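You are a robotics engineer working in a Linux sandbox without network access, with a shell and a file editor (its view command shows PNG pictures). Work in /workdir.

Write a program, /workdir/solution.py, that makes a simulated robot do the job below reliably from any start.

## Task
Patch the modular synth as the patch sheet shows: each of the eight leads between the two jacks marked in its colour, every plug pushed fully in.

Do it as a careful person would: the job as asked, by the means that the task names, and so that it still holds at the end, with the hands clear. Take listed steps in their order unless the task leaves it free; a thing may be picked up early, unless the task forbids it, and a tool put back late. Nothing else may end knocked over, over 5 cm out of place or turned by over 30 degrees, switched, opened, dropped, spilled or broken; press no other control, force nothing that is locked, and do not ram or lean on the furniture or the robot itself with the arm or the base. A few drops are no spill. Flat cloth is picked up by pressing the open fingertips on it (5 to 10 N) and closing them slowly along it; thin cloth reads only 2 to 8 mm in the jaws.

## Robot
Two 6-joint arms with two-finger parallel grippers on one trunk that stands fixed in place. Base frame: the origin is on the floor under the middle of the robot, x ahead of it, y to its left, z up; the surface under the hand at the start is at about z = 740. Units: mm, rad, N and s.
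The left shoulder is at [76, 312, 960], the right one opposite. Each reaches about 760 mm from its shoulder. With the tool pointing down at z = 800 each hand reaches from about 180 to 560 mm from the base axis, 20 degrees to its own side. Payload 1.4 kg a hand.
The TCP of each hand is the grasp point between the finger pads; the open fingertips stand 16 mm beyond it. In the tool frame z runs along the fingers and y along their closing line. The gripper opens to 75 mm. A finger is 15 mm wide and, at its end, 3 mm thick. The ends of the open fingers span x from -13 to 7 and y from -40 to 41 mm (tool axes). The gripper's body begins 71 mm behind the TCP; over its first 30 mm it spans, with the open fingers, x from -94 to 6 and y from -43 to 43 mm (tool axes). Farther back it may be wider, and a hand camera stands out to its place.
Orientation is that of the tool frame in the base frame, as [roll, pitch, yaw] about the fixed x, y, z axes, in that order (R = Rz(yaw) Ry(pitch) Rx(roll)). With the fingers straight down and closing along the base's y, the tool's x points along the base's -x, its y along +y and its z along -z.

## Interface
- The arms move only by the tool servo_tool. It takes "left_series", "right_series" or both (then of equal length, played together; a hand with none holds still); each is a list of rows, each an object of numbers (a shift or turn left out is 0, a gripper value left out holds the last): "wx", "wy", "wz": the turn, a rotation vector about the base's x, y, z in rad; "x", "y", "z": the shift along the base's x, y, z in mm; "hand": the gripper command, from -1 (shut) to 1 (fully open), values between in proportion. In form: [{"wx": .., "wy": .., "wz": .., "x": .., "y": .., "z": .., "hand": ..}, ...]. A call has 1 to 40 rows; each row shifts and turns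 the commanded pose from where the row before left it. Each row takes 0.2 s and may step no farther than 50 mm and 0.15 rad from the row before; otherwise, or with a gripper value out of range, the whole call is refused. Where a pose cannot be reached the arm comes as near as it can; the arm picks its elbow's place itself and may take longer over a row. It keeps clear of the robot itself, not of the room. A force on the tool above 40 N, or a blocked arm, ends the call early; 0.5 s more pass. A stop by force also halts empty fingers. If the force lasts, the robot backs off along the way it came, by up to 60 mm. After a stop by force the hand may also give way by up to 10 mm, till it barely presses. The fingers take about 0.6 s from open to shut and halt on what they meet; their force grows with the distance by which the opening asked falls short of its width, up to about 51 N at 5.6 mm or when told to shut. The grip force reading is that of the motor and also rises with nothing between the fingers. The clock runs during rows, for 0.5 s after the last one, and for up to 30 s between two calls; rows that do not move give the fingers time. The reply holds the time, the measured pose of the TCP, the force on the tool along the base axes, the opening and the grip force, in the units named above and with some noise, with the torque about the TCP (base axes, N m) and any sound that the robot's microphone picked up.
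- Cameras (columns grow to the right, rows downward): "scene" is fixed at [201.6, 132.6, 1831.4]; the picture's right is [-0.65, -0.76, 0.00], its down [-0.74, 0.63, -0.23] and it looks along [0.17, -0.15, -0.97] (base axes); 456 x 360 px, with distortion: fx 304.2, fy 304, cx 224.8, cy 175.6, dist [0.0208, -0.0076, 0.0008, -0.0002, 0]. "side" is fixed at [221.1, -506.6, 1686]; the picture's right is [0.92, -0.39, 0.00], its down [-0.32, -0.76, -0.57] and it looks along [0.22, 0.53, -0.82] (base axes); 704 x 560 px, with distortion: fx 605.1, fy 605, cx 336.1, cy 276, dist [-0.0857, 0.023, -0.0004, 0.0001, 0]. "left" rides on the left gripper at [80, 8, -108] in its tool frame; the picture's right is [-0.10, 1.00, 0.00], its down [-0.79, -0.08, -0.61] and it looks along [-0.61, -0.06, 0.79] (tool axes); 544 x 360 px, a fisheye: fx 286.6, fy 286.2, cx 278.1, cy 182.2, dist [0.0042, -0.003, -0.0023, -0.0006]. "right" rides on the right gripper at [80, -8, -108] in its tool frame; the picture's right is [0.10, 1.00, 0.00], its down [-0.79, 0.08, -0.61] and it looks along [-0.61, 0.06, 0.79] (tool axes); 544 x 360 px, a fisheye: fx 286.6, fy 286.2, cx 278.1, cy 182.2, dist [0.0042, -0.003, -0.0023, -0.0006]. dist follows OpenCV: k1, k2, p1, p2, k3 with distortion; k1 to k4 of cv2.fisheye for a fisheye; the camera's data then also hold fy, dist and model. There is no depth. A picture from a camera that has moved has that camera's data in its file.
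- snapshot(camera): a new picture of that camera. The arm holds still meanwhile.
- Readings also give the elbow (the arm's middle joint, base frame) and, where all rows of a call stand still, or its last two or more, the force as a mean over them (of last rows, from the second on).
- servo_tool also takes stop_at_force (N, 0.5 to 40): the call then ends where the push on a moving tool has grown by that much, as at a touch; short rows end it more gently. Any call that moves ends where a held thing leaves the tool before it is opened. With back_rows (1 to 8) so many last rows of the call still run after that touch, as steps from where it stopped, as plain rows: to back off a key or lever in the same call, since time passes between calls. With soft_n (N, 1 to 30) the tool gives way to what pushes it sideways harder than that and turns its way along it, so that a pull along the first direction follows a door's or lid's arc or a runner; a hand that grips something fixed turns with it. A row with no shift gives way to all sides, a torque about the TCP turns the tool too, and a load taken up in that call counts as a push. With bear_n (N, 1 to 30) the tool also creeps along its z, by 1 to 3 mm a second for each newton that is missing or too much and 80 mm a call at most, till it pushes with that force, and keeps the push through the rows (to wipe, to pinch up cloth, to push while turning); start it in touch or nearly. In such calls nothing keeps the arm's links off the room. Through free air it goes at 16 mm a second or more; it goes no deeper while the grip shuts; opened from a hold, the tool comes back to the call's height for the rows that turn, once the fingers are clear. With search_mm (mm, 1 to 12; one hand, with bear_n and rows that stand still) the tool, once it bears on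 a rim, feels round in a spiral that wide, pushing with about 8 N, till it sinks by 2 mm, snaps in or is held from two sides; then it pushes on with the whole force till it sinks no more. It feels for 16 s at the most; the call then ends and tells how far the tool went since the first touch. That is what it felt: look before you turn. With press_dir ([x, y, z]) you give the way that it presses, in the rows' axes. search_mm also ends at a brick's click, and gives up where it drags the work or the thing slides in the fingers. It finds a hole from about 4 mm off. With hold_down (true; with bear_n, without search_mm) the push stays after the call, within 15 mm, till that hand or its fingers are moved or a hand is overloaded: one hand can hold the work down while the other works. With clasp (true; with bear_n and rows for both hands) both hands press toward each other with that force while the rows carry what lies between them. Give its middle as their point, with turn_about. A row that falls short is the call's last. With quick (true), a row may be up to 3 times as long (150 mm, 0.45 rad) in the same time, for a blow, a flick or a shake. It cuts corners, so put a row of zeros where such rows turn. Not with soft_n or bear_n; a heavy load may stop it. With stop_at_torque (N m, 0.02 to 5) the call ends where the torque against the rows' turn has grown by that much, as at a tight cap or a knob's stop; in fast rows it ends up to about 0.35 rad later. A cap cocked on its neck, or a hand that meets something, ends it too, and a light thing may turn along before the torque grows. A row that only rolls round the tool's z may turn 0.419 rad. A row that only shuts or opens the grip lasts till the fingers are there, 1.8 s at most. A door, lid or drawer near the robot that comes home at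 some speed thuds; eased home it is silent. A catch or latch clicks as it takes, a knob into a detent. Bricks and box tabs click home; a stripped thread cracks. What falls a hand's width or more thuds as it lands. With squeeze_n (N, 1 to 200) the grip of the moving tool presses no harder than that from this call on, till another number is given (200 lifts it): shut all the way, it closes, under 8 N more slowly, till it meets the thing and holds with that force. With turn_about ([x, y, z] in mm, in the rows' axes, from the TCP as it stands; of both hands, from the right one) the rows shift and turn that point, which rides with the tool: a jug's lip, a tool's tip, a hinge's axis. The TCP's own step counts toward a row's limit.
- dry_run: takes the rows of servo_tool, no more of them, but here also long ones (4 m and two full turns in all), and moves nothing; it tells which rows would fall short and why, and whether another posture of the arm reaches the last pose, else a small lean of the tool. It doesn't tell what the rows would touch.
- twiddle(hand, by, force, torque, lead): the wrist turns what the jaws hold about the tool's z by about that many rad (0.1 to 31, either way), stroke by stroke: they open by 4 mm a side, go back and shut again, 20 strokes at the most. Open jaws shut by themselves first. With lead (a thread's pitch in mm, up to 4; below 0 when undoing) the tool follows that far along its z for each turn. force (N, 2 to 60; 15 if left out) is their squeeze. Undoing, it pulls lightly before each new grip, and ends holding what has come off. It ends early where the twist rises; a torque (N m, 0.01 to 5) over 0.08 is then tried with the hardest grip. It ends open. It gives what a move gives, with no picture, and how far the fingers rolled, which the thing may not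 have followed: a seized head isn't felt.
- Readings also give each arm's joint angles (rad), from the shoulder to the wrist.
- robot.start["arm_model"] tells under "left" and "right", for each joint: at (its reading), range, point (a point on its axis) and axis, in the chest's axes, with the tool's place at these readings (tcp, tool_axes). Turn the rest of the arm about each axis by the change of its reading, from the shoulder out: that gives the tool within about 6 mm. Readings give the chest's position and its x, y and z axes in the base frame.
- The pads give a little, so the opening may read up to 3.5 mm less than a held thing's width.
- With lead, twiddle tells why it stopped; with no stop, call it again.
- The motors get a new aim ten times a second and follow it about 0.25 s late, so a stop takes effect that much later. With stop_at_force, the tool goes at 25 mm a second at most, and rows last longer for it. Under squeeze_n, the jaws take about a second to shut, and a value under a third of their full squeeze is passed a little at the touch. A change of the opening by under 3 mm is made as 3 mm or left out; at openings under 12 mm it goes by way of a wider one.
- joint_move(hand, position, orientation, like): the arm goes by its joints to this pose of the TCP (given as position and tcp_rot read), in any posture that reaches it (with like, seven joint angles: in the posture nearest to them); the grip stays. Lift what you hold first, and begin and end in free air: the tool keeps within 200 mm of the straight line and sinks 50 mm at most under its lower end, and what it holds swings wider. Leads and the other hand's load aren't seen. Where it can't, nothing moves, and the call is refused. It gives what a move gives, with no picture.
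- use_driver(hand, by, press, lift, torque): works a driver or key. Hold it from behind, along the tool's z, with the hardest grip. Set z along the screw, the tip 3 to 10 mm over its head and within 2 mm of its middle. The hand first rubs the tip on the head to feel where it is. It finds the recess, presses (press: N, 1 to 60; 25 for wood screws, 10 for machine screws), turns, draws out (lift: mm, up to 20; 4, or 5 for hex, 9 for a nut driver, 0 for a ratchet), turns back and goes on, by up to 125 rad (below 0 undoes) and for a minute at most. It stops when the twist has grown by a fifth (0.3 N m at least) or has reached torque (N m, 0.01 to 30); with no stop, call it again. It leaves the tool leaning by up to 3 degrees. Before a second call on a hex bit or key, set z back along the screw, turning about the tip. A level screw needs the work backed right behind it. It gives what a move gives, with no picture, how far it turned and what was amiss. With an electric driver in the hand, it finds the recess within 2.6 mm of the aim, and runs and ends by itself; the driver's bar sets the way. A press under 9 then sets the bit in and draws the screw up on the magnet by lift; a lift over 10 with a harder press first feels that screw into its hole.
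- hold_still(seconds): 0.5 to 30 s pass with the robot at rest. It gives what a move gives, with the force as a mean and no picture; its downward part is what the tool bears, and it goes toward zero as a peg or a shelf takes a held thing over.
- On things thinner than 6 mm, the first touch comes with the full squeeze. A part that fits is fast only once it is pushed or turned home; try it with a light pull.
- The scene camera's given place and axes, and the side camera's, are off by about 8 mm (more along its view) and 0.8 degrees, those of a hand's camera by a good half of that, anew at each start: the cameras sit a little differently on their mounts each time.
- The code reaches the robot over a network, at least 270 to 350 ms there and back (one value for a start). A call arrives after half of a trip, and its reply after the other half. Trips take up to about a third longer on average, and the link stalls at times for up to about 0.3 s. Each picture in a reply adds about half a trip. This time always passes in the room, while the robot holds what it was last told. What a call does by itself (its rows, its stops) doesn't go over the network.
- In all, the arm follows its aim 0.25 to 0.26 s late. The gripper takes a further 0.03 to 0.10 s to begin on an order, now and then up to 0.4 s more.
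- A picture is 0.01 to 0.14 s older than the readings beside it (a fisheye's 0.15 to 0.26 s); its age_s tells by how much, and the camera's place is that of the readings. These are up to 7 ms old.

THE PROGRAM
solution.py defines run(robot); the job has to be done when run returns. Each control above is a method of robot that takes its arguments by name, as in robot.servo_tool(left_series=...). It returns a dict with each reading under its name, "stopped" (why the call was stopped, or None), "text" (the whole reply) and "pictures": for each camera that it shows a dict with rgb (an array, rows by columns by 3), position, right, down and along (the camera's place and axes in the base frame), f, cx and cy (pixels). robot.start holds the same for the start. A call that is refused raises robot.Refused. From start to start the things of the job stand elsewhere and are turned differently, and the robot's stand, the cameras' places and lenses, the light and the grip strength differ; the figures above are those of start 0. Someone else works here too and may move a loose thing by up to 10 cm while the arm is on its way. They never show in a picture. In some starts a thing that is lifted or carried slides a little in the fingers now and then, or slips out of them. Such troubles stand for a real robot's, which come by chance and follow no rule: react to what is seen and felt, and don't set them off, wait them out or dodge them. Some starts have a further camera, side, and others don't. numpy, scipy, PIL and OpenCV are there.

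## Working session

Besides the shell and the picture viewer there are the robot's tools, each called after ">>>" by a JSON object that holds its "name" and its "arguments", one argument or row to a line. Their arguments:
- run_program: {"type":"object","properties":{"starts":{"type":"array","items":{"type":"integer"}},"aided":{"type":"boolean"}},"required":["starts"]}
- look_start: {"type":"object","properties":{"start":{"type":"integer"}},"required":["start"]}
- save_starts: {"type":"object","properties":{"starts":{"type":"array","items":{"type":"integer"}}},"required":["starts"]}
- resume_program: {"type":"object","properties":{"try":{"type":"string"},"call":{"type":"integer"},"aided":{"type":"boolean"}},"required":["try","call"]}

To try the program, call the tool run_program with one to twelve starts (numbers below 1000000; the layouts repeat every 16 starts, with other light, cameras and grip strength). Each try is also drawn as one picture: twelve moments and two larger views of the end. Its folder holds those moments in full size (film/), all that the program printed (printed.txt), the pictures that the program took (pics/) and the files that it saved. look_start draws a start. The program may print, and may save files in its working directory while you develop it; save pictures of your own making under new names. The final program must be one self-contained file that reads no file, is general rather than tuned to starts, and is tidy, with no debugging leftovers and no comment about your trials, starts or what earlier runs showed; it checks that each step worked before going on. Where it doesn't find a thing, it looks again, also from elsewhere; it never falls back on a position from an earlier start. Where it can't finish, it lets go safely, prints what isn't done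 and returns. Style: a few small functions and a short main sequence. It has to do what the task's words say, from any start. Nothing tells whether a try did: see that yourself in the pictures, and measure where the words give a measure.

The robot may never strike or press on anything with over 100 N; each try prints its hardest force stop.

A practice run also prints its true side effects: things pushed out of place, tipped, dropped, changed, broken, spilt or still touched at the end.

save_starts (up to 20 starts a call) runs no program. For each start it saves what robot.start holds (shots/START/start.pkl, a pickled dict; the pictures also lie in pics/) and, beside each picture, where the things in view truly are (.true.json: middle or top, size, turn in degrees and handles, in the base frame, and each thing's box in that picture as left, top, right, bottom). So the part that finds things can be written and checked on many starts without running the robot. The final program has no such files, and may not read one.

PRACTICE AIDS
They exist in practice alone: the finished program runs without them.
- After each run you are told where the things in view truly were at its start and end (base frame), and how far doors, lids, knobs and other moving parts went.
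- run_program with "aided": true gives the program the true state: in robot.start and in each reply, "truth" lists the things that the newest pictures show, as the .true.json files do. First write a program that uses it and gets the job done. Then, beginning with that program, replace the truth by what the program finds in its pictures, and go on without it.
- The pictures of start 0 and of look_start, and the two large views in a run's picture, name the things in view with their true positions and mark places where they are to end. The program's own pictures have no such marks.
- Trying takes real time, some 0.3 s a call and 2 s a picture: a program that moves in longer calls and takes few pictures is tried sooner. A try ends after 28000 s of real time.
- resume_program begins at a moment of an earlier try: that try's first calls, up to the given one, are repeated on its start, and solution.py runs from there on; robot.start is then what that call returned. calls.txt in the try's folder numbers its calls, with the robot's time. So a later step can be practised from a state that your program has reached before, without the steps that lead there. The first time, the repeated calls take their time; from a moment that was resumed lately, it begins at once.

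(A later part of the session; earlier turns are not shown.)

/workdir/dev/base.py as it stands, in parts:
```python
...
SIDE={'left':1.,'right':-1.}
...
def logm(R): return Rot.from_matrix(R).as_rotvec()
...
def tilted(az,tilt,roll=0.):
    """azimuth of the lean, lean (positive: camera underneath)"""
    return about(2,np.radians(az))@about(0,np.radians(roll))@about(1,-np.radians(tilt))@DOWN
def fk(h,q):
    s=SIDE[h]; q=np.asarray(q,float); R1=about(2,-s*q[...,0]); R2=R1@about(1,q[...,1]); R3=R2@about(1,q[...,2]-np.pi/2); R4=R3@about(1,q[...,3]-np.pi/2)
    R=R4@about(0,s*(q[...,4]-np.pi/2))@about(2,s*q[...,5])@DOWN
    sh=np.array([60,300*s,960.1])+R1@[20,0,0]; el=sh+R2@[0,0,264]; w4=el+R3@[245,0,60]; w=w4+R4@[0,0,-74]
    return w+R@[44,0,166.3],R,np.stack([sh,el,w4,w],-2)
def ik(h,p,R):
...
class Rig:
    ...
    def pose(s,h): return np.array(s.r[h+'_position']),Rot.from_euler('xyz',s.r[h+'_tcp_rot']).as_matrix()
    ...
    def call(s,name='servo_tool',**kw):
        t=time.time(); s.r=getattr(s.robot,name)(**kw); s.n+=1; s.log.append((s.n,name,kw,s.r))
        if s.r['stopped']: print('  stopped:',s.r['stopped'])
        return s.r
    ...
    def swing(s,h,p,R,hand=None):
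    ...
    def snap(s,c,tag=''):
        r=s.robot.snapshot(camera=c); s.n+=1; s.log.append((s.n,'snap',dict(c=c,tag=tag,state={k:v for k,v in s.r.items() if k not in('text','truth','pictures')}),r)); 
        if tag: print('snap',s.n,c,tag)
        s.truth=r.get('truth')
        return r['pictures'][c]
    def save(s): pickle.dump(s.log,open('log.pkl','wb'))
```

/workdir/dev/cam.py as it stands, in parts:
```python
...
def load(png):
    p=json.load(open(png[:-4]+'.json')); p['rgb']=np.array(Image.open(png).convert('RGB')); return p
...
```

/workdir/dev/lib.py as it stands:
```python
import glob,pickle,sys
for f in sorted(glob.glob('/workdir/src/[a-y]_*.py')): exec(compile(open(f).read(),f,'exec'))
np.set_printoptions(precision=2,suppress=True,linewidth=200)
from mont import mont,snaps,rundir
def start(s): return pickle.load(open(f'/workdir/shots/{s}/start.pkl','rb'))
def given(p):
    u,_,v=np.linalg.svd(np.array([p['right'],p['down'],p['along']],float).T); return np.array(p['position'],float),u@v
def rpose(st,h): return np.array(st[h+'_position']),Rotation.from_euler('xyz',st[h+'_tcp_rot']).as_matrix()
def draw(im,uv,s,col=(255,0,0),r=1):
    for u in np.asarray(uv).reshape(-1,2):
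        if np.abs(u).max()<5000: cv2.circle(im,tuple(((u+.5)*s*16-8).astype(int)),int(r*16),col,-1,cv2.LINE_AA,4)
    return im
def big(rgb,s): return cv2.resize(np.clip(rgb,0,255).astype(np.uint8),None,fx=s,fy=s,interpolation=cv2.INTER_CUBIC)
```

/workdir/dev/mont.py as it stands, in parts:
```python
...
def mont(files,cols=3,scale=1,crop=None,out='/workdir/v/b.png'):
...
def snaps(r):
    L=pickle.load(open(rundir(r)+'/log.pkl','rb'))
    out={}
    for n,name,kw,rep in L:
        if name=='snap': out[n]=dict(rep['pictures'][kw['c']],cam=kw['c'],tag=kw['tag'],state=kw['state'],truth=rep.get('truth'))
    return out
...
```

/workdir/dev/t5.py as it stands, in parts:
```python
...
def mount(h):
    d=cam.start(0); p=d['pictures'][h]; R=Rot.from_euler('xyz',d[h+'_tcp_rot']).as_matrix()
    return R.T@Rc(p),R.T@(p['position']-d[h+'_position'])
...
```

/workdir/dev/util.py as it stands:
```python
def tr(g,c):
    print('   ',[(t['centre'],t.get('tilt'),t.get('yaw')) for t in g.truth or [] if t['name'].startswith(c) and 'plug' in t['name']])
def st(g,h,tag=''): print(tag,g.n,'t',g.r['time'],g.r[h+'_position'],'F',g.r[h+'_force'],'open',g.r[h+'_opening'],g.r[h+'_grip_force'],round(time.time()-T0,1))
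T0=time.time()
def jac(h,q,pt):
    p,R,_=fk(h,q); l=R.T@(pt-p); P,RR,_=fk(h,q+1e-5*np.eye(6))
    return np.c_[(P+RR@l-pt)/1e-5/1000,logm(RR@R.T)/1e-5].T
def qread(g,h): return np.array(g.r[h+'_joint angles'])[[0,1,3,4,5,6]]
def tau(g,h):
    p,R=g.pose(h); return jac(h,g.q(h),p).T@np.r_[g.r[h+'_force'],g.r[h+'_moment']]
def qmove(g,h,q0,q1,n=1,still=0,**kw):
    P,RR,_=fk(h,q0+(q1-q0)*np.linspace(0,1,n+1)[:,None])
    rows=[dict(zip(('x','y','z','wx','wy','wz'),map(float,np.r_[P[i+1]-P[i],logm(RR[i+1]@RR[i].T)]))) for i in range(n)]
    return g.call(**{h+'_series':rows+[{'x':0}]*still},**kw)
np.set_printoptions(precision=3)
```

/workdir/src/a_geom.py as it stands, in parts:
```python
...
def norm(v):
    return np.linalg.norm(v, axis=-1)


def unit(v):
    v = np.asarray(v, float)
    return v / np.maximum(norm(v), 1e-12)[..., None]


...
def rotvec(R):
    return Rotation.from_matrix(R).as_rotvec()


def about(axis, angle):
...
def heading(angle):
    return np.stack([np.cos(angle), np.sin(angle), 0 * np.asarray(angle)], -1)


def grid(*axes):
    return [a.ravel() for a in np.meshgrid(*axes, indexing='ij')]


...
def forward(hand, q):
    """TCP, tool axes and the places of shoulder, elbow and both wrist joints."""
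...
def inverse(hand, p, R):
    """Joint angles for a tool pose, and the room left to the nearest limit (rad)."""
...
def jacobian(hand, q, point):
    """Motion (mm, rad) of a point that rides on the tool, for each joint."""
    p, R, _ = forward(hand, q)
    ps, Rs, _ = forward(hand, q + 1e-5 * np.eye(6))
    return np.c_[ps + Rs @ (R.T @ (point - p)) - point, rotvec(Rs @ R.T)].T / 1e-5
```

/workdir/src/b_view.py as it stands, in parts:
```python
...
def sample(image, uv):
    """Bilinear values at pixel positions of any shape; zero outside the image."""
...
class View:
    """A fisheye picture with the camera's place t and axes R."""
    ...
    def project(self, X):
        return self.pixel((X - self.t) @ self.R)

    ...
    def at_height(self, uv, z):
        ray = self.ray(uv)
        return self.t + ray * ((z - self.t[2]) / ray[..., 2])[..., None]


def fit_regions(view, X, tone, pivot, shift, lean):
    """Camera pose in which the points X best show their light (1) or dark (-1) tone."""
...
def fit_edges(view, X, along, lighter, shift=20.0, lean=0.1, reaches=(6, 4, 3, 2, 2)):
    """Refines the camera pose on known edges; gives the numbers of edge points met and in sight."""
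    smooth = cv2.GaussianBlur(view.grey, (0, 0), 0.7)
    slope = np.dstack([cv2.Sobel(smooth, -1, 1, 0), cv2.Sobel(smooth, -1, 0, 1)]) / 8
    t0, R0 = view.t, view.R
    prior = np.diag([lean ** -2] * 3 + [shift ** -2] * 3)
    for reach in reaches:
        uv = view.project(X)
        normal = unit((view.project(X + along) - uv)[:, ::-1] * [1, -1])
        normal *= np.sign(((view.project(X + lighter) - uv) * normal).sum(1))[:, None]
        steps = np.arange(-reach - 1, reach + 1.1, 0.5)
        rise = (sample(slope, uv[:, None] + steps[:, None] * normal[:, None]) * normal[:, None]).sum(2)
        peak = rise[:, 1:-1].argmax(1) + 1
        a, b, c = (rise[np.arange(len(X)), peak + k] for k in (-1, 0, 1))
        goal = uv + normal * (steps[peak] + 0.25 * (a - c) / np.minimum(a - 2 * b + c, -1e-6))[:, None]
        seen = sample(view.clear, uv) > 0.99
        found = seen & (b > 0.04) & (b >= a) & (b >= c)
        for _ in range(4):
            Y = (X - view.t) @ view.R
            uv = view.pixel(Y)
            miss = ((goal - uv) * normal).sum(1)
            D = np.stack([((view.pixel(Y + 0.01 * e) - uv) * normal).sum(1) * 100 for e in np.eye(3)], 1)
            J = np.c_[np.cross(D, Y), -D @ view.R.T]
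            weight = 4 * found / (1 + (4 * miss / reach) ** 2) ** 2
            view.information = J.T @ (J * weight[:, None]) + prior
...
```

View /workdir/v/b.png

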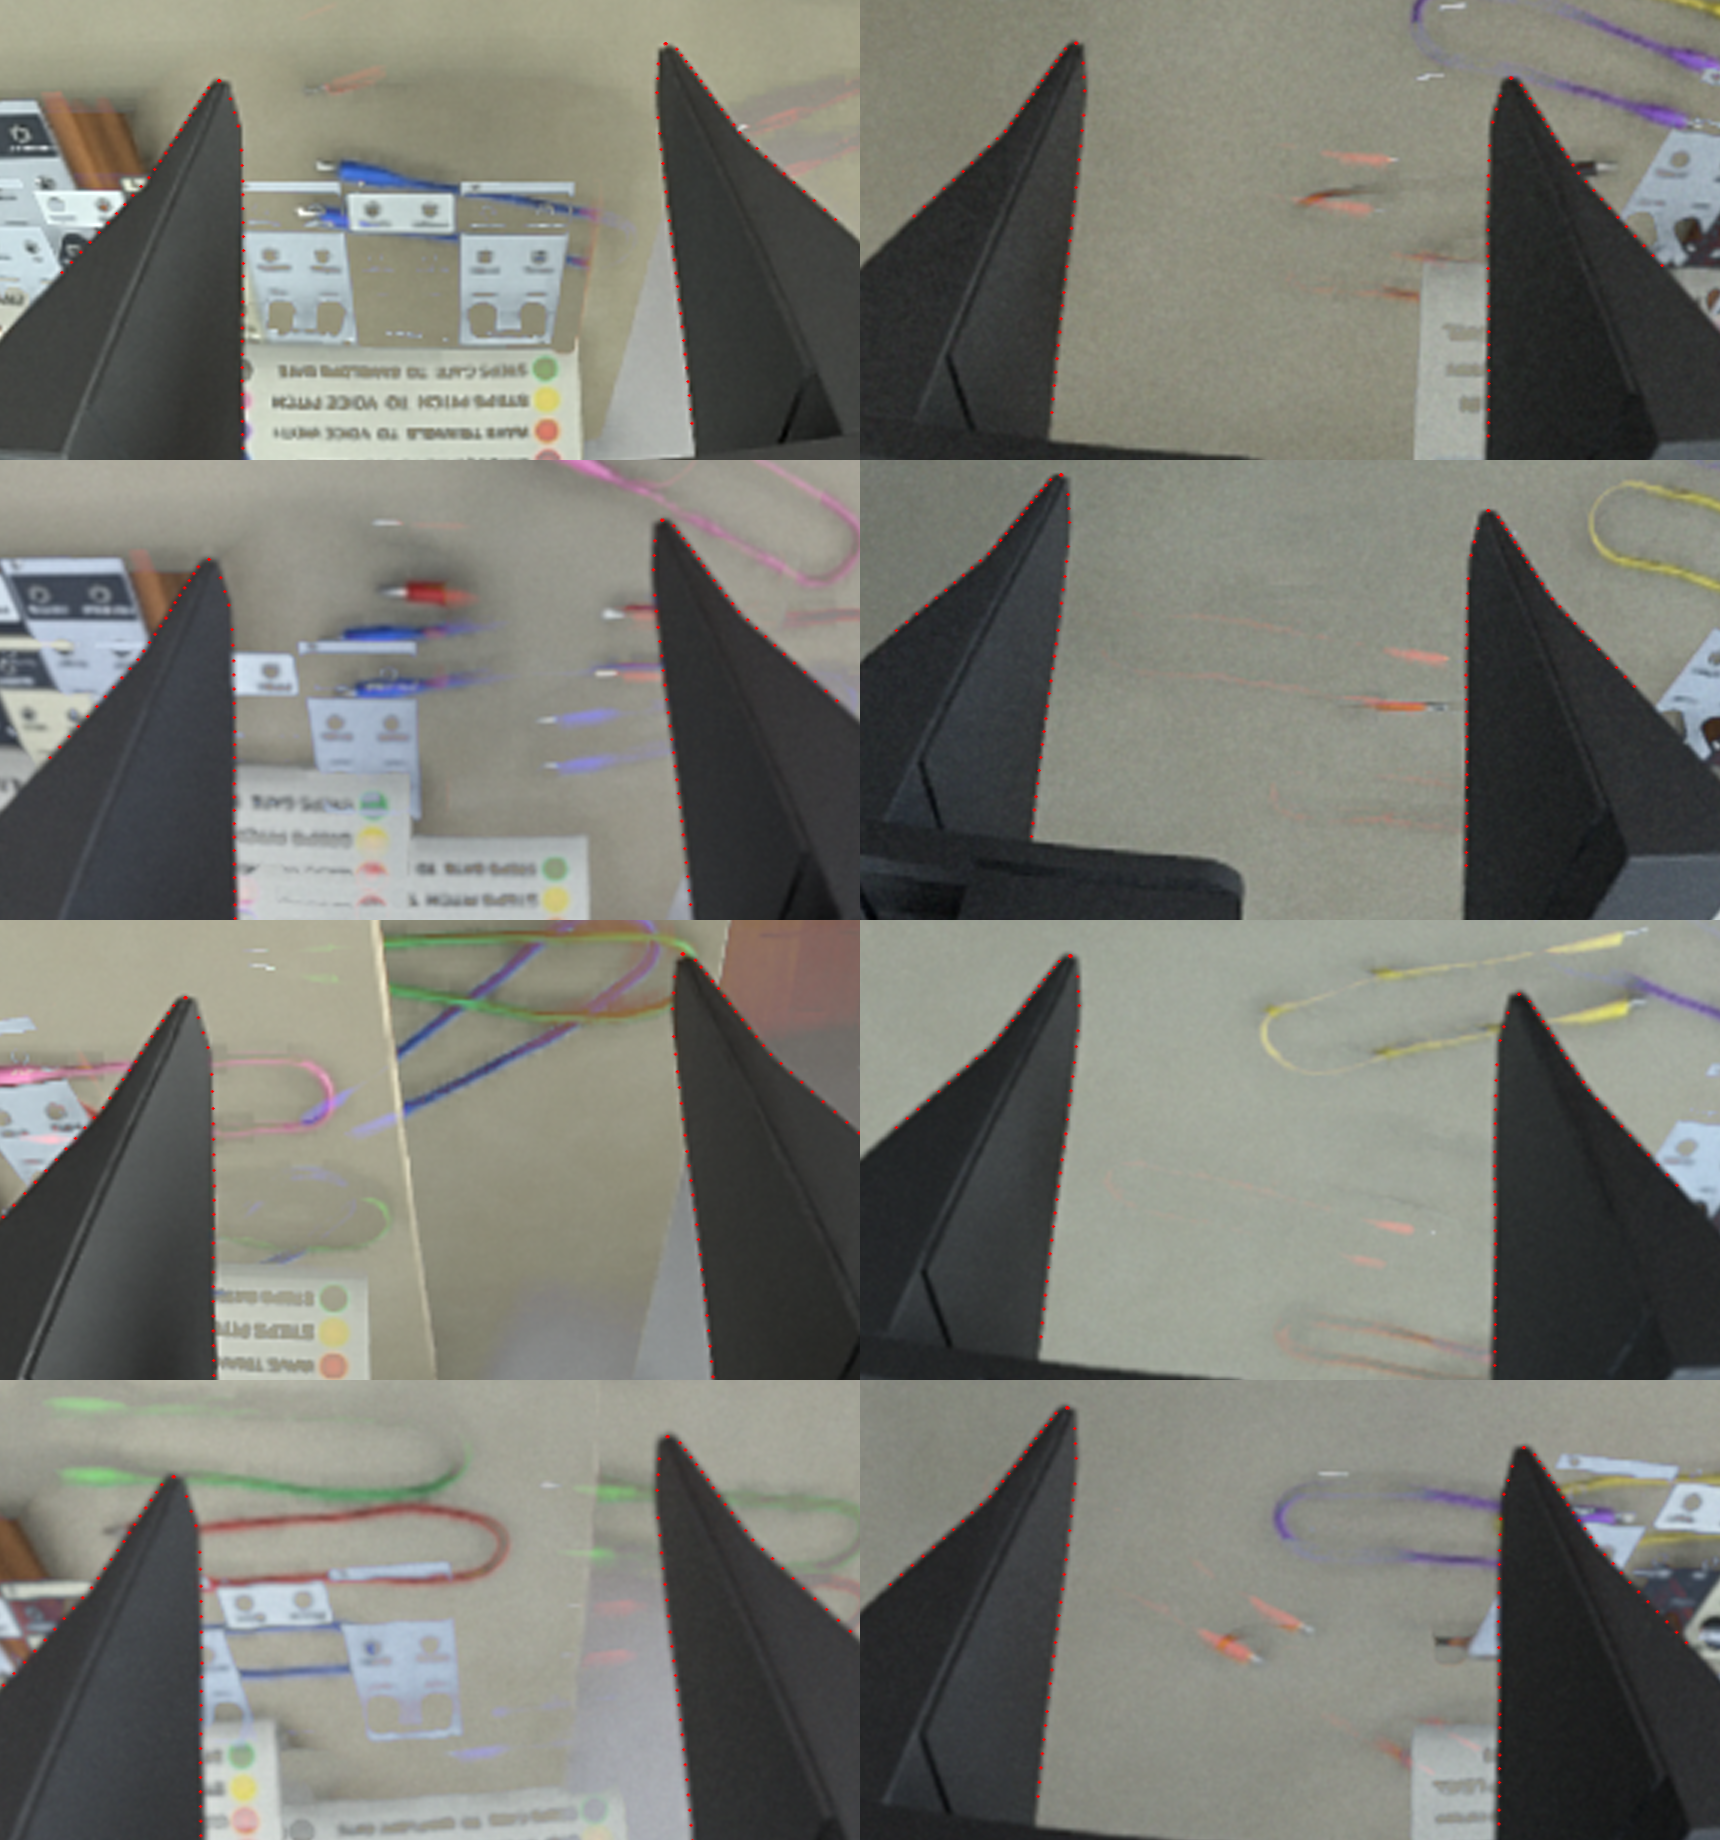

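```bash
cd /workdir/src; python3 - <<'E'
s=open('b_view.py').read()
s=s.replace("""    smooth = cv2.GaussianBlur(view.grey, (0, 0), 0.7)
    slope = np.dstack([cv2.Sobel(smooth, -1, 1, 0), cv2.Sobel(smooth, -1, 0, 1)]) / 8
""","""    smooth = cv2.GaussianBlur(view.rgb.mean(2), (0, 0), 0.7)
    slope = np.dstack([cv2.Sobel(smooth, -1, 1, 0), cv2.Sobel(smooth, -1, 0, 1)]) / 8
""").replace("(b > 0.04)","(b > 0.04 * (sample(smooth, goal) + 20))")
open('b_view.py','w').write(s)
E
cat > c_panel.py <<'E'

# ---------------------------------------------------------------- the hand in its own camera

def nominal_mount(hand):
    s = SIDE[hand]
    R = np.array([[-0.0976 * s, -0.787, -0.6092], [0.9952, -0.0772 * s, -0.0597 * s], [0, -0.612, 0.7908]])
    return np.array([80, 8 * s, -108.0]), Rotation.from_matrix(R).as_matrix()


def fit_mount(hand, pictures):
    """The camera's true place on the gripper, from the outline of the open fingers."""
    z = np.arange(14, -31, -2.0)
    outer = np.interp(-z, [-14, -10, -5, 0, 10, 20, 30], [40.1, 40.8, 41.7, 42.4, 44.4, 48.2, 52.45])
    back = np.interp(-z, [-14, -10, 0, 30], [-7, -11, -18.9, -36.9])
    edges = []
    for s in (1, -1):
        for line, lighter in ((np.c_[7 + 0 * z, s * outer, z], s), (np.c_[back, s * 37.5 + 0 * z, z], -s)):
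            edges += [(*p, *a, 0, lighter, 0) for p, a in zip(line, unit(np.gradient(line, axis=0)))]
        edges += [(x, s * 37.5, 16, 1, 0, 0, 0, -s, 0.5) for x in (-3, 0, 3)]
        edges += [(7, s * 38.6, 16, 0, 1, 0, 0, 0, 1)] * 4
    X, along, lighter = np.split(np.array(edges), 3, axis=1)
    view = View(dict(pictures[0], rgb=np.max([p['rgb'] for p in pictures], axis=0)), *nominal_mount(hand))
    fit_regions(view, np.r_[X + 2 * lighter, X + 5 * lighter, X - 1.2 * lighter],
                np.repeat([1, 1, -1], len(X)), view.t, 7, 0.01)
    met, seen = fit_edges(view, X, along, lighter, 10, 0.01, (4, 3, 2, 2))
    return (view.t, view.R) if met > 0.6 * seen else None


def gripper_mask(view, opening):
    """Marks the pixels that the fingers and the gripper's body hide; the view is in tool axes."""
    clear = np.zeros(view.grey.shape, np.float32)
    clear[3:300, 3:-3] = 1
    for s in (1, -1):
        outline = [(7, 16, 3), (-5, 16, 2), (7, 0, 6), (7, -20, 12), (-31, -20, 8), (7, -40, 23), (7, -62, 30),
                   (-60, -50, 20)]
        corners = np.array([(x, s * (opening / 2 + y), z) for x, z, thick in outline for y in (0, thick)])
        cv2.fillConvexPoly(clear, cv2.convexHull(view.project(corners).astype(np.int32)), 0)
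    cv2.fillConvexPoly(clear, cv2.convexHull(view.project(np.array(
        [(x, y, z) for x in (8, -60) for y in (-55, 55) for z in (-58, -80)])).astype(np.int32)), 0)
    return cv2.erode(clear, np.ones((3, 3)))


# ---------------------------------------------------------------- the synth's panel

MODULE = 56.0
ROWS = (-45.4, -10.7)
DARK_MODULES = (1, 4)
NUT = 2.0


def module_tone(y):
    return np.where(np.isin((3 * MODULE - y) // MODULE, DARK_MODULES), -1.0, 1.0)


def panel_regions():
    """Points of the panel and of its black front wall, with their tone."""
    x, y = grid([-60, -52, -39, -34, -24, -18, -3, 6, 15, 52, 60], np.arange(-164.5, 168, 7))
    tone = module_tone(y) * np.where((x > -55) & (x < -28), -1, 1)
    wall_y, wall_z = grid(np.arange(-160, 161, 14.0), [-4, -14, -30])
    return (np.r_[np.c_[x, y, 0 * x], np.c_[0 * wall_y - 66, wall_y, wall_z]], np.r_[tone, -np.ones(len(wall_y))])


def panel_edges():
    """Points on the panel's edges, each with the edge's direction and its lighter side."""
    edges = []
    for y in np.add.outer((np.arange(6) - 2.5) * MODULE, np.arange(-21, 22, 6)).ravel():
        tone = module_tone(y)
        edges += [(-28.0, y, 0, 0, 1, 0, tone, 0, 0), (-55.7, y, 0, 0, 1, 0, -tone, 0, 0)]
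        if tone > 0:
            edges.append((-64.2, y, 0, 0, 1, 0, 1, 0, 0))
    for y in MODULE * np.array([-3, -2, -1, 1, 2, 3]):
        lighter = np.sign(module_tone(y + 1) - module_tone(y - 1)) if abs(y) < 150 else -np.sign(y)
        edges += [(x, y, 0, 1, 0, 0, 0, lighter, 0) for x in np.r_[-62, -59, -23:62:5]]
    return np.split(np.array(edges, float), 3, axis=1)


def match_plane(view, origin, axes, size, regions):
    """Best place of a pattern of light and dark points on a plane: (likeness, place)."""
    X, tone = regions
    u, v = np.meshgrid(np.arange(-size[0], size[0], 3.5), np.arange(-size[1], size[1], 3.5), indexing='ij')
    uv = view.project(origin + u[..., None] * axes[:, 0] + v[..., None] * axes[:, 1])
    seen = (sample(view.clear, uv) > 0.99).astype(np.float32)
    image = sample(cv2.GaussianBlur(view.grey, (0, 0), 1), uv) * seen
    cells = np.round((X[:, :2] - X[:, :2].min(0)) / 3.5).astype(int)
    weight, pattern = np.zeros((2, *(cells.max(0) + 1)), np.float32)
    weight[tuple(cells.T)], pattern[tuple(cells.T)] = 1, tone
    n, a, aa, b, ab = (cv2.matchTemplate(i, k, cv2.TM_CCORR) for i, k in (
        (seen, weight), (image, weight), (image * image, weight), (seen, pattern), (image, pattern)))
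    n = np.maximum(n, 1)
    likeness = (ab - a * b / n) / np.sqrt(np.maximum((aa - a * a / n) * (n - b * b / n), 1)) * np.sqrt(n / len(X))
    i = np.unravel_index(likeness.argmax(), likeness.shape)
    return likeness[i], origin + axes[:, :2] @ ([u[i], v[i]] - X[:, :2].min(0))


def search_synth(view):
    """Rough place and axes of the panel, wherever it is in the picture."""
    X, tone = panel_regions()
    top = X[:, 2] == 0
    found = [match_plane(view, np.array([540, 0, PANEL]), about(2, yaw), (260, 520), (X[top], tone[top])) + (yaw,)
             for yaw in np.radians(np.arange(-36, 37, 4))]
    likeness, place, yaw = max(found, key=lambda f: f[0])
    return (place, about(2, yaw)) if likeness > 0.35 else None


def register(view, synth, shift, lean):
    """Moves the view's camera to where the panel says it is; tells whether that worked."""
    place, axes = synth
    t0, R0 = view.t, view.R
    X, tone = panel_regions()
    edges = panel_edges()
    if shift > 1.5:
        fit_regions(view, place + X @ axes.T, tone, view.t + 130 * view.R[:, 2], shift, lean)
    view.met, seen = fit_edges(view, place + edges[0] @ axes.T, edges[1] @ axes.T, edges[2] @ axes.T, shift, lean)
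    if view.met < max(30, 0.45 * seen):
        view.t, view.R = t0, R0
        return False
    return True

E
cd /workdir/dev; cat > t10.py <<'E'
from lib import *
import time
D={}
for s in range(1,9):
    S=snaps(f'15:{s}'); st=start(s); mount={h:fit_mount(h,[st['pictures'][h],S[n]]) for h,n in(('left',2),('right',13))}
    def mk(p):
        h=p['cam']; v=View(p,*mount[h]); v.clear=gripper_mask(v,p['state'][h+'_opening']); P,Q=rpose(p['state'],h); v.t,v.R=P+Q@v.t,Q@v.R; return v
    t=time.time(); v=mk(S[6]); synth=search_synth(v); t0,R0=v.t,v.R; ok=register(v,synth,10,.05)
    print(s,synth[0],np.degrees(rotvec(synth[1]))[2],ok,v.met,round(time.time()-t,2))
    D[s]=dict(synth=synth,mount=mount,obs=[])
    for n in S:
        v=mk(S[n]); h=S[n]['cam']; t0,R0=v.t,v.R; sy=search_synth(v)
        if sy is None: print('   ',n,'none'); continue
        d=sy[0]-synth[0]; ok=register(v,sy,10,.05)
        T=synth[1]@sy[1].T; tt,RR=synth[0]+T@(v.t-sy[0]),T@v.R
        print('   ',n,h,d,ok,v.met,tt-t0,np.degrees(rotvec(RR@R0.T)))
        if ok: D[s]['obs'].append((h,rpose(S[n]['state'],h),tt,RR,v.information,v.R))
pickle.dump(D,open('D15.pkl','wb'))
E
python3 t10.py
```

```text
1 [ 560.73 -100.36  790.  ] -7.999999999999998 True 228 0.18
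    2 left [-0.54 21.28  0.  ] True 185 [ 30.12 -33.33   8.4 ] [-0.53  4.9  -0.  ]
    4 left [ 8.17 19.15  0.  ] True 104 [ 26.21 -31.82   3.58] [-0.54  5.15  0.09]
    6 left [0. 0. 0.] True 228 [ 25.7  -29.17   5.32] [2.74 4.39 0.11]
    8 left [ -3.73 -27.64   0.  ] False 12 [35.93 46.53  0.  ] [ 0. -0. -8.]
    10 left [  7.48 -22.26   0.  ] True 169 [ 30.08 -30.41   6.33] [ 1.62  4.99 -0.04]
    13 right [-14.2   32.52   0.  ] True 205 [ 18.04 -47.77   2.9 ] [-0.5  -0.95  2.2 ]
    15 right [-7.86 45.49  0.  ] True 146 [ 15.32 -48.28   5.47] [-1.52 -1.09  1.46]
    17 right [-23.74  38.13   0.  ] True 200 [ 18.27 -41.81   3.71] [-1.02 -1.39  2.  ]
    19 none
    21 right [-17.62  33.25   0.  ] True 154 [ 18.57 -43.92   1.7 ] [-0.69 -1.1   2.13]
2 [533.76   9.46 790.  ] -7.999999999999998 True 230 0.18
    2 left [ -8.85 -17.43   0.  ] True 198 [ 7.87 31.15 -1.38] [ 0.82 -3.01 -2.28]
    4 left [-14.84  -4.98   0.  ] True 127 [ 5.01 25.92  4.02] [-0.13 -2.92 -1.74]
    6 left [0. 0. 0.] True 230 [-13.49  16.58   0.9 ] [-1.24 -3.05 -2.02]
    8 none
    10 left [-3.65  6.77  0.  ] True 172 [-5.7  24.34  0.65] [-0.19 -2.86 -2.23]
    13 right [ -4.76 -11.46   0.  ] True 200 [-42.66  28.24   2.68] [ 0.57 -0.85 -6.57]
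    15 right [ -4.76 -18.46   0.  ] True 111 [-45.79  22.39   3.19] [ 1.25 -1.05 -6.42]
    17 right [ 12.74 -11.46   0.  ] True 233 [-32.9   25.77   2.59] [ 0.86 -0.51 -6.49]
    19 none
    21 right [  2.24 -11.46   0.  ] True 180 [-36.23  27.22   2.01] [ 0.52 -0.73 -6.62]
3 [541.61  40.17 790.  ] -7.999999999999998 True 233 0.17
    2 left [-24.75  -0.06   0.  ] True 203 [27.98 22.32 -0.11] [-1.17 -0.34 -1.85]
    4 left [-23.29  10.34   0.  ] True 153 [21.72 17.9   4.02] [-1.97 -0.33 -1.99]
    6 left [0. 0. 0.] True 233 [ 4.3  12.65  2.75] [-1.41  0.31 -2.04]
    8 none
    10 left [-10.4    1.46   0.  ] True 175 [13.66 18.56  1.83] [-0.91 -0.06 -1.75]
    13 right [24.26 -3.41  0.  ] True 205 [-27.35  12.47   4.93] [ 0.32  1.57 -1.83]
    15 right [34.12 16.41  0.  ] True 102 [-32.15   6.15   5.08] [-1.24  1.6  -2.5 ]
    17 right [15.33  8.45  0.  ] True 234 [-12.87   6.59   4.73] [-2.01  1.1  -2.04]
    19 right [30.34 47.78  0.  ] False 18 [-63.14  -8.31   0.  ] [  0.   0. -12.]
    21 right [23.72 17.87  0.  ] True 175 [-17.99  10.65   3.52] [-0.99  1.63 -2.02]
4 [562.72 114.96 790.  ] -7.999999999999998 True 238 0.17
    2 left [-24.26   3.41   0.  ] True 180 [ 3.44 33.66  1.14] [-0.86 -3.79 -2.28]
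    4 left [-19.82   9.85   0.  ] True 204 [ 1.3  27.28  4.94] [-1.3  -4.15 -2.58]
    6 left [0. 0. 0.] True 238 [-14.99  17.28   0.98] [-2.91 -3.21 -2.73]
    8 none
    10 none
    13 right [15.88 -7.39  0.  ] True 169 [-32.51  20.98   4.55] [ 1.44  2.77 -4.04]
    15 right [23.35 -0.89  0.  ] True 76 [-38.43  12.96   3.94] [ 1.24  2.78 -4.11]
    17 right [24.33 13.07  0.  ] True 227 [-25.41  13.75   5.13] [-0.75  2.72 -4.07]
    19 none
    21 right [   7.27 -149.47    0.  ] True 84 [ -1.87 176.94   4.03] [ 0.52  3.16 -3.54]
5 [546.5   5.  790. ] 0.0 True 229 0.17
    2 left [ 0.12 -6.54  0.  ] True 195 [13.5  -0.52  2.32] [ 1.21  0.35 -0.81]
    4 left [-7.  0.  0.] True 116 [10.58 -2.2   4.6 ] [ 0.62  0.63 -0.01]
    6 left [0. 0. 0.] True 229 [ 3.33 -5.6   1.78] [ 1.41 -0.32 -0.34]
    8 none
    10 left [  0.61 -13.52   0.  ] True 169 [ 6.94 -1.72  2.84] [ 1.84 -0.   -0.44]
    13 right [23.23 26.    0.  ] True 180 [-6.04 -8.15  0.23] [-1.42  0.12  0.89]
    15 right [23.72 32.98  0.  ] True 97 [-11.74 -11.42   3.05] [-2.55 -0.24 -0.69]
    17 right [ 0. 14.  0.] True 234 [-5.5  -5.98  3.7 ] [-2.3  -1.48 -0.2 ]
    19 right [10.5 31.5  0. ] True 37 [-2.23 -8.19 -1.86] [-2.35 -0.81 -1.74]
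    21 right [12.27 19.75  0.  ] True 161 [-5.03 -8.05  3.05] [-1.85 -0.42  0.65]
6 [543. -51. 790.] 0.0 True 232 0.18
    2 left [-7.  0.  0.] True 169 [-0.92  2.81 -1.27] [-0.46 -0.21  0.98]
    4 left [-3.5  0.   0. ] True 91 [-4.92  3.77 -0.06] [-0.53 -0.24  1.11]
    6 left [0. 0. 0.] True 232 [-6.53 -1.33  2.29] [ 0.22 -0.78  1.45]
    8 left [10.4  -1.06  0.  ] True 42 [-8.93  2.68  4.39] [ 0.47 -0.55  1.77]
    10 left [-3.5  0.   0. ] True 173 [ 0.42 -2.99 -3.79] [-0.18 -0.59  1.04]
    13 right [-10.5 -21.    0. ] True 196 [  5.27 -14.4    2.11] [ 2.87 -0.06  1.73]
    15 right [ 0. -7.  0.] True 160 [  0.41 -15.73   3.35] [ 1.72 -0.27  2.18]
    17 right [ 7.  -3.5  0. ] True 230 [  0.4  -11.62   2.86] [1.28 0.77 2.27]
    19 none
    21 right [ 0. -7.  0.] True 164 [  2.25 -13.14   1.86] [1.89 0.66 1.58]
7 [534.86 -33.94 790.  ] 4.0 True 230 0.17
    2 left [13.23 11.45  0.  ] True 198 [ -7.09 -23.9    3.78] [-0.13  2.36  1.54]
    4 left [17.7  -2.27  0.  ] True 105 [-12.09 -18.97   4.23] [1.07 2.55 2.16]
    6 left [0. 0. 0.] True 230 [  5.03 -18.5    4.39] [2.53 1.6  1.88]
    8 left [ -12.98 -200.41    0.  ] False 10 [-72.81 157.38   0.  ] [ 0. -0. 16.]
    10 left [ 11.45 -13.23   0.  ] True 174 [  0.62 -21.25   6.66] [1.38 2.61 1.74]
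    13 right [19.75 15.73  0.  ] True 196 [ 44.67 -44.28   1.34] [-0.73  0.76  9.05]
    15 right [23.16 39.99  0.  ] True 111 [ 38.93 -41.44   4.25] [-2.87  0.5   7.71]
    17 right [-6.46 25.73  0.  ] True 215 [ 29.04 -36.3    5.07] [-2.65 -0.67  8.42]
    19 none
    21 right [ 6.38 21.15  0.  ] True 165 [ 34.36 -43.34   4.41] [-1.7   0.29  8.84]
8 [566.39 -67.   790.  ] -4.0 True 226 0.19
    2 left [ 8.2  16.97  0.  ] True 187 [  2.98 -28.46   5.63] [-0.8   3.46  1.32]
    4 left [17.46 -1.22  0.  ] True 111 [ -2.28 -21.83   1.85] [0.36 3.56 1.4 ]
    6 left [0. 0. 0.] True 226 [ 11.67 -20.95   4.05] [2.25 2.77 1.55]
    8 left [  28.27 -214.33    0.  ] False 7 [109.43 253.23   0.  ] [ -0.   0. -20.]
    10 left [  9.25 -18.19   0.  ] True 145 [ 11.8  -25.53   5.21] [0.87 3.8  1.1 ]
    13 right [-41.4   14.08   0.  ] True 212 [ 38.03 -42.14  -2.51] [-0.46 -4.07  3.77]
    15 right [-41.4   14.08   0.  ] True 126 [ 36.15 -38.07   4.47] [-0.36 -4.02  3.15]
    17 right [-31.49   9.15   0.  ] True 215 [ 18.69 -27.34   1.71] [ 1.41 -3.7   3.56]
    19 right [-66.16 374.09   0.  ] False 12 [-149.91 -242.16    0.  ] [  0.   0. -36.]
    21 right [-39.88  -0.27   0.  ] True 172 [ 26.67 -35.48  -2.35] [ 0.62 -4.07  3.55]
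```

```bash
cd /workdir/dev; cat > t11.py <<'E'
from lib import *
from scipy.optimize import least_squares
D=pickle.load(open('D15.pkl','rb'))
def grav(h,q):
    p,R,j=forward(h,q); e=heading(-SIDE[h]*q[0]); com=p-100*R[:,2]
    m=[(1.0,(j[0]+j[1])/2),(1.2,(j[1]+j[2])/2),(.4,j[3]),(.8,com)]
    t=np.zeros(6)
    for k in(1,2,3): t[k]=sum(w*((x-j[k-1])@e) for w,x in m[k-1:])*9.81/1000
    J=jacobian(h,q,com); t[4:]=-J[2,4:]*.8*9.81/1000
    return t
for s,d in D.items():
    obs=[o for o in d['obs'] if norm(o[2]-o[1][0])<250 and np.abs(o[2]-o[1][0]-o[1][1]@d['mount'][o[0]][0]).max()<100]
    sd=np.r_[50,50,3,.3,np.tile(np.radians([.7,.7,.7,3,3,3]),2)]
    def res(x,full=False):
        out=[]; P=d['synth'][0]+x[:3]; A=about(2,x[3])
        for h,(p,R),t,Rc,H,_ in obs:
            q=inverse(h,p,R)[0]; dq=x[4:10] if h=='left' else x[10:16]
            p1,R1,_=forward(h,q+dq+grav(h,q)*[0,.001,.001,.004,.004,0])
            tm,Rm=d['mount'][h]; Rt=A@Rc@Rm.T; pt=P+A@(t-d['synth'][0])-Rt@tm
            out.append(np.r_[pt-p1,np.degrees(rotvec(Rt@R1.T))])
        out=np.array(out)
        return out if full else np.r_[(out/[1.5,1.5,1.5,.4,.4,.4]).ravel(),x/sd]
    x=least_squares(res,0*sd,x_scale=sd).x
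    print(s,d['synth'][0]+x[:3],np.degrees(rotvec(d['synth'][1])[2]+x[3]).round(1),np.degrees(x[4:10]),np.degrees(x[10:]),'rms',res(x,True).std(0))
    if s in(1,2): print(res(x,True))
E
python3 t11.py
```

```text
1 [538.86 -47.95 786.89] -5.7 [-2.31  0.76 -0.76  4.25  0.22 -0.02] [ 1.14 -0.34 -0.59 -0.78  0.05 -3.33] rms [1.72 1.51 1.15 0.27 0.15 0.08]
[[ 1.14 -0.07 -0.39 -0.32  0.08  0.01]
 [ 0.45  1.79  0.39 -0.36  0.13  0.02]
 [-1.5  -0.08  1.85  0.32 -0.04  0.04]
 [ 1.48  0.41 -1.66  0.06  0.38 -0.05]
 [ 2.42 -2.26 -0.21  0.14  0.19  0.09]
 [ 0.26 -1.86  1.41  0.39 -0.14 -0.15]
 [-3.33  2.48  0.68 -0.12 -0.07  0.14]
 [-0.9  -0.46 -1.29 -0.29  0.07  0.04]]
2 [562.14  -4.52 784.75] -4.3 [ 0.09 -0.03 -0.64 -3.09  0.97  1.45] [-1.51  0.16 -0.69 -1.05 -0.18  1.53] rms [2.22 1.65 0.71 0.23 0.2  0.11]
[[ 3.88  2.27 -1.36 -0.09  0.15 -0.13]
 [ 0.35  2.17  0.64 -0.29  0.02  0.25]
 [-2.9  -2.25  0.98 -0.07 -0.25 -0.  ]
 [-2.04  0.47  0.56  0.18  0.4  -0.11]
 [ 2.61 -0.65 -0.04  0.3   0.21  0.08]
 [ 0.19 -0.92  0.2   0.39 -0.17 -0.07]
 [-2.17  1.01  0.7  -0.16 -0.05  0.01]
 [ 0.06 -2.11 -0.36 -0.17  0.16  0.  ]]
3 [543.78  33.01 786.33] -3.9 [-0.28  0.04 -0.62 -0.57 -0.63  2.25] [-1.38  0.22 -0.73  1.35 -0.14 -3.54] rms [2.24 1.49 1.51 0.26 0.13 0.14]
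4 [583.47  90.36 785.51] -6.3 [ 0.64 -0.19 -0.96 -3.58 -1.15  0.28] [-3.03  0.68 -0.88  2.07 -0.8  -0.38] rms [2.91 2.55 1.41 0.31 0.28 0.14]
5 [547.3   15.71 786.61] 2.0 [-0.17  0.05 -0.57  0.18  1.67  0.93] [ 0.33  0.02 -0.45 -0.54  1.51 -2.35] rms [1.72 1.42 1.93 0.27 0.26 0.21]
6 [547.62 -50.59 787.58] -0.6 [-0.55 -0.17 -0.18 -1.07  0.15 -0.05] [-1.73  0.1  -0.99  0.21 -2.78 -2.31] rms [3.63 1.86 2.27 0.49 0.27 0.22]
7 [517.06 -15.76 786.72] 0.3 [-0.7   0.1  -0.45  2.04  0.23 -2.82] [ 0.1  -0.32 -0.16  0.28  0.47 -5.13] rms [1.69 1.42 1.73 0.27 0.24 0.12]
8 [551.22 -28.35 786.93] -5.4 [-2.75  0.78 -1.05  2.98 -0.39 -2.85] [ 1.73 -0.56 -0.52 -3.67  0.25 -0.48] rms [2.66 1.64 1.26 0.23 0.23 0.15]
```

```bash
cd /workdir/dev; cat > t12.py <<'E'
from lib import *
H=np.zeros((600,900,3),np.uint8)+40; H2=H.copy()
for s in range(16):
    ps=[start(s)['pictures'][h] for h in SIDE]
    if 1<=s<=8: S=snaps(f'15:{s}'); ps+=[S[n] for n in(2,4,10,13,15,21)]
    for i,p in enumerate(ps):
        rgb=cv2.GaussianBlur(p['rgb'].astype(np.float32),(0,0),.7)
        v=View(p,*given(p)); uv=np.stack(np.meshgrid(np.arange(544),np.arange(360)),-1); X=v.at_height(uv,745)
        m=(X[...,0]>330)&(X[...,0]<680)&(np.abs(X[...,1])<330)&(v.ray(uv)[...,2]<-.2)&(uv[...,1]<220)
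        c=rgb[m]; tb=np.median(c[c.mean(1)>90],0)
        if i==0: print(s,tb,tb/tb.mean())
        c=c[::2]
        l=np.log(c+12); a=l[:,0]-l[:,1]; b=(l[:,0]+l[:,1])/2-l[:,2]
        H[np.clip(400-b*200,0,599).astype(int),np.clip(350+a*250,0,899).astype(int)]=c
        hsv=cv2.cvtColor(c[None]/255,cv2.COLOR_RGB2HSV)[0]
        H2[np.clip(599-hsv[:,1]*599,0,599).astype(int),(((hsv[:,0]+60)%360)*2.49).astype(int)]=c
mont([H,H2],2,1)
E
python3 t12.py
```

```text
0 [157.18 162.46 151.58] [1.   1.03 0.97]
1 [160.67 152.69 123.03] [1.1  1.05 0.85]
2 [164.42 163.41 139.97] [1.05 1.05 0.9 ]
3 [148.66 147.31 136.23] [1.03 1.02 0.95]
4 [168.1  165.45 149.04] [1.04 1.03 0.93]
5 [170.22 168.65 148.79] [1.05 1.04 0.92]
6 [157.45 156.17 144.95] [1.03 1.02 0.95]
7 [141.74 135.9  123.94] [1.06 1.02 0.93]
8 [190.29 187.17 168.49] [1.05 1.03 0.93]
9 [150.56 144.82 129.52] [1.06 1.02 0.91]
10 [170.39 165.61 141.43] [1.07 1.04 0.89]
11 [141.26 136.49 119.74] [1.07 1.03 0.9 ]
12 [180.37 184.3  168.46] [1.01 1.04 0.95]
13 [145.92 147.27 131.75] [1.03 1.04 0.93]
14 [142.51 134.18 117.04] [1.09 1.02 0.89]
15 [180.62 173.28 154.69] [1.07 1.02 0.91]
```

View /workdir/v/b.png

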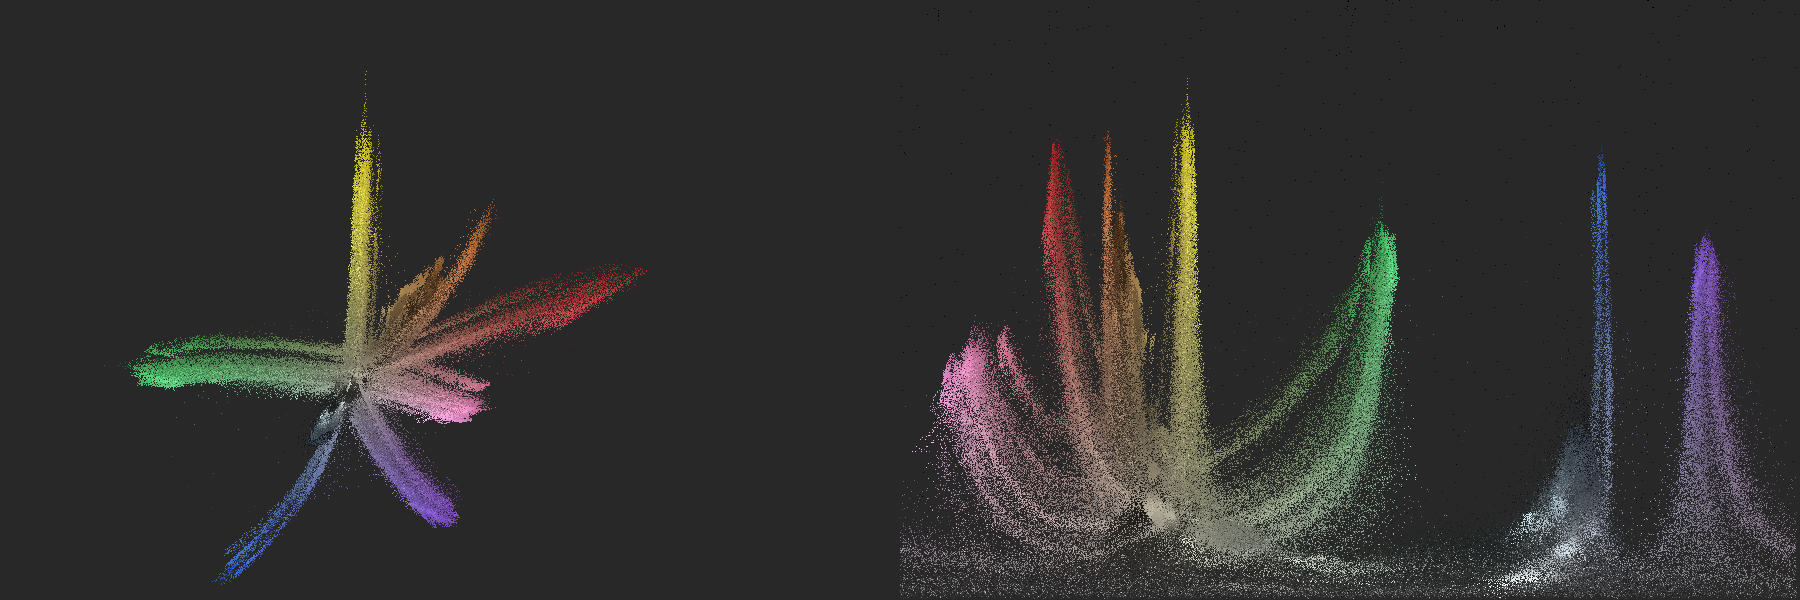

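```bash
cd /workdir; cat > dev/e13.py <<'E'
def run(robot):
    g=Rig(robot); h='left'; tip=np.array([20.3,0,24.5]); rng=np.random.default_rng(1)
    g.swing(h,[400,250,930],tilted(0,8),75); g.snap(h)
    R0=tilted(-25,50); T0_=np.array([520,50,835.]); g.swing(h,T0_-R0@tip+[0,0,50],R0,10); g.line(h,T0_-R0@tip,R0)
    def path(qs,still=0):
        P,RR,_=fk(h,np.array(qs)); rows=[dict(zip(('x','y','z','wx','wy','wz'),map(float,np.r_[P[i+1]-P[i],logm(RR[i+1]@RR[i].T)]))) for i in range(len(qs)-1)]
        g.call(left_series=rows+[{'x':0}]*still)
    D=np.array([.006,-.006,-.006,-.02,.02,.02])
    for mode in range(4):
        E=[]
        for i in range(9):
            T=T0_+rng.uniform(-1.5,1.5,3); q1=ik(h,T-R0@tip,R0)[0]; q0=g.q(h)
            if mode==0: path([q0,q1],1)
            if mode==1: path([q0,q1+D,q1+D,q1+D/2,q1],1)
            if mode==2: path([q0,q1+D,q1-D*.7,q1+D*.5,q1-D*.3,q1+D*.15,q1])
            if mode==3: path([q0,q1+2*D,q1+2*D,q1+D,q1+D/2,q1+D/4,q1],2)
            p,R=g.pose(h); E.append(np.r_[p+R@tip-T,np.degrees(g.q(h)-q1)]); g.snap(h)
        E=np.array(E); print(mode,'first',E[0],'\n rms',np.sqrt((E[1:]**2).mean(0)))
    g.save()
E
cat dev/base.py dev/util.py dev/e13.py > solution.py
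```

```text
(no output)
```

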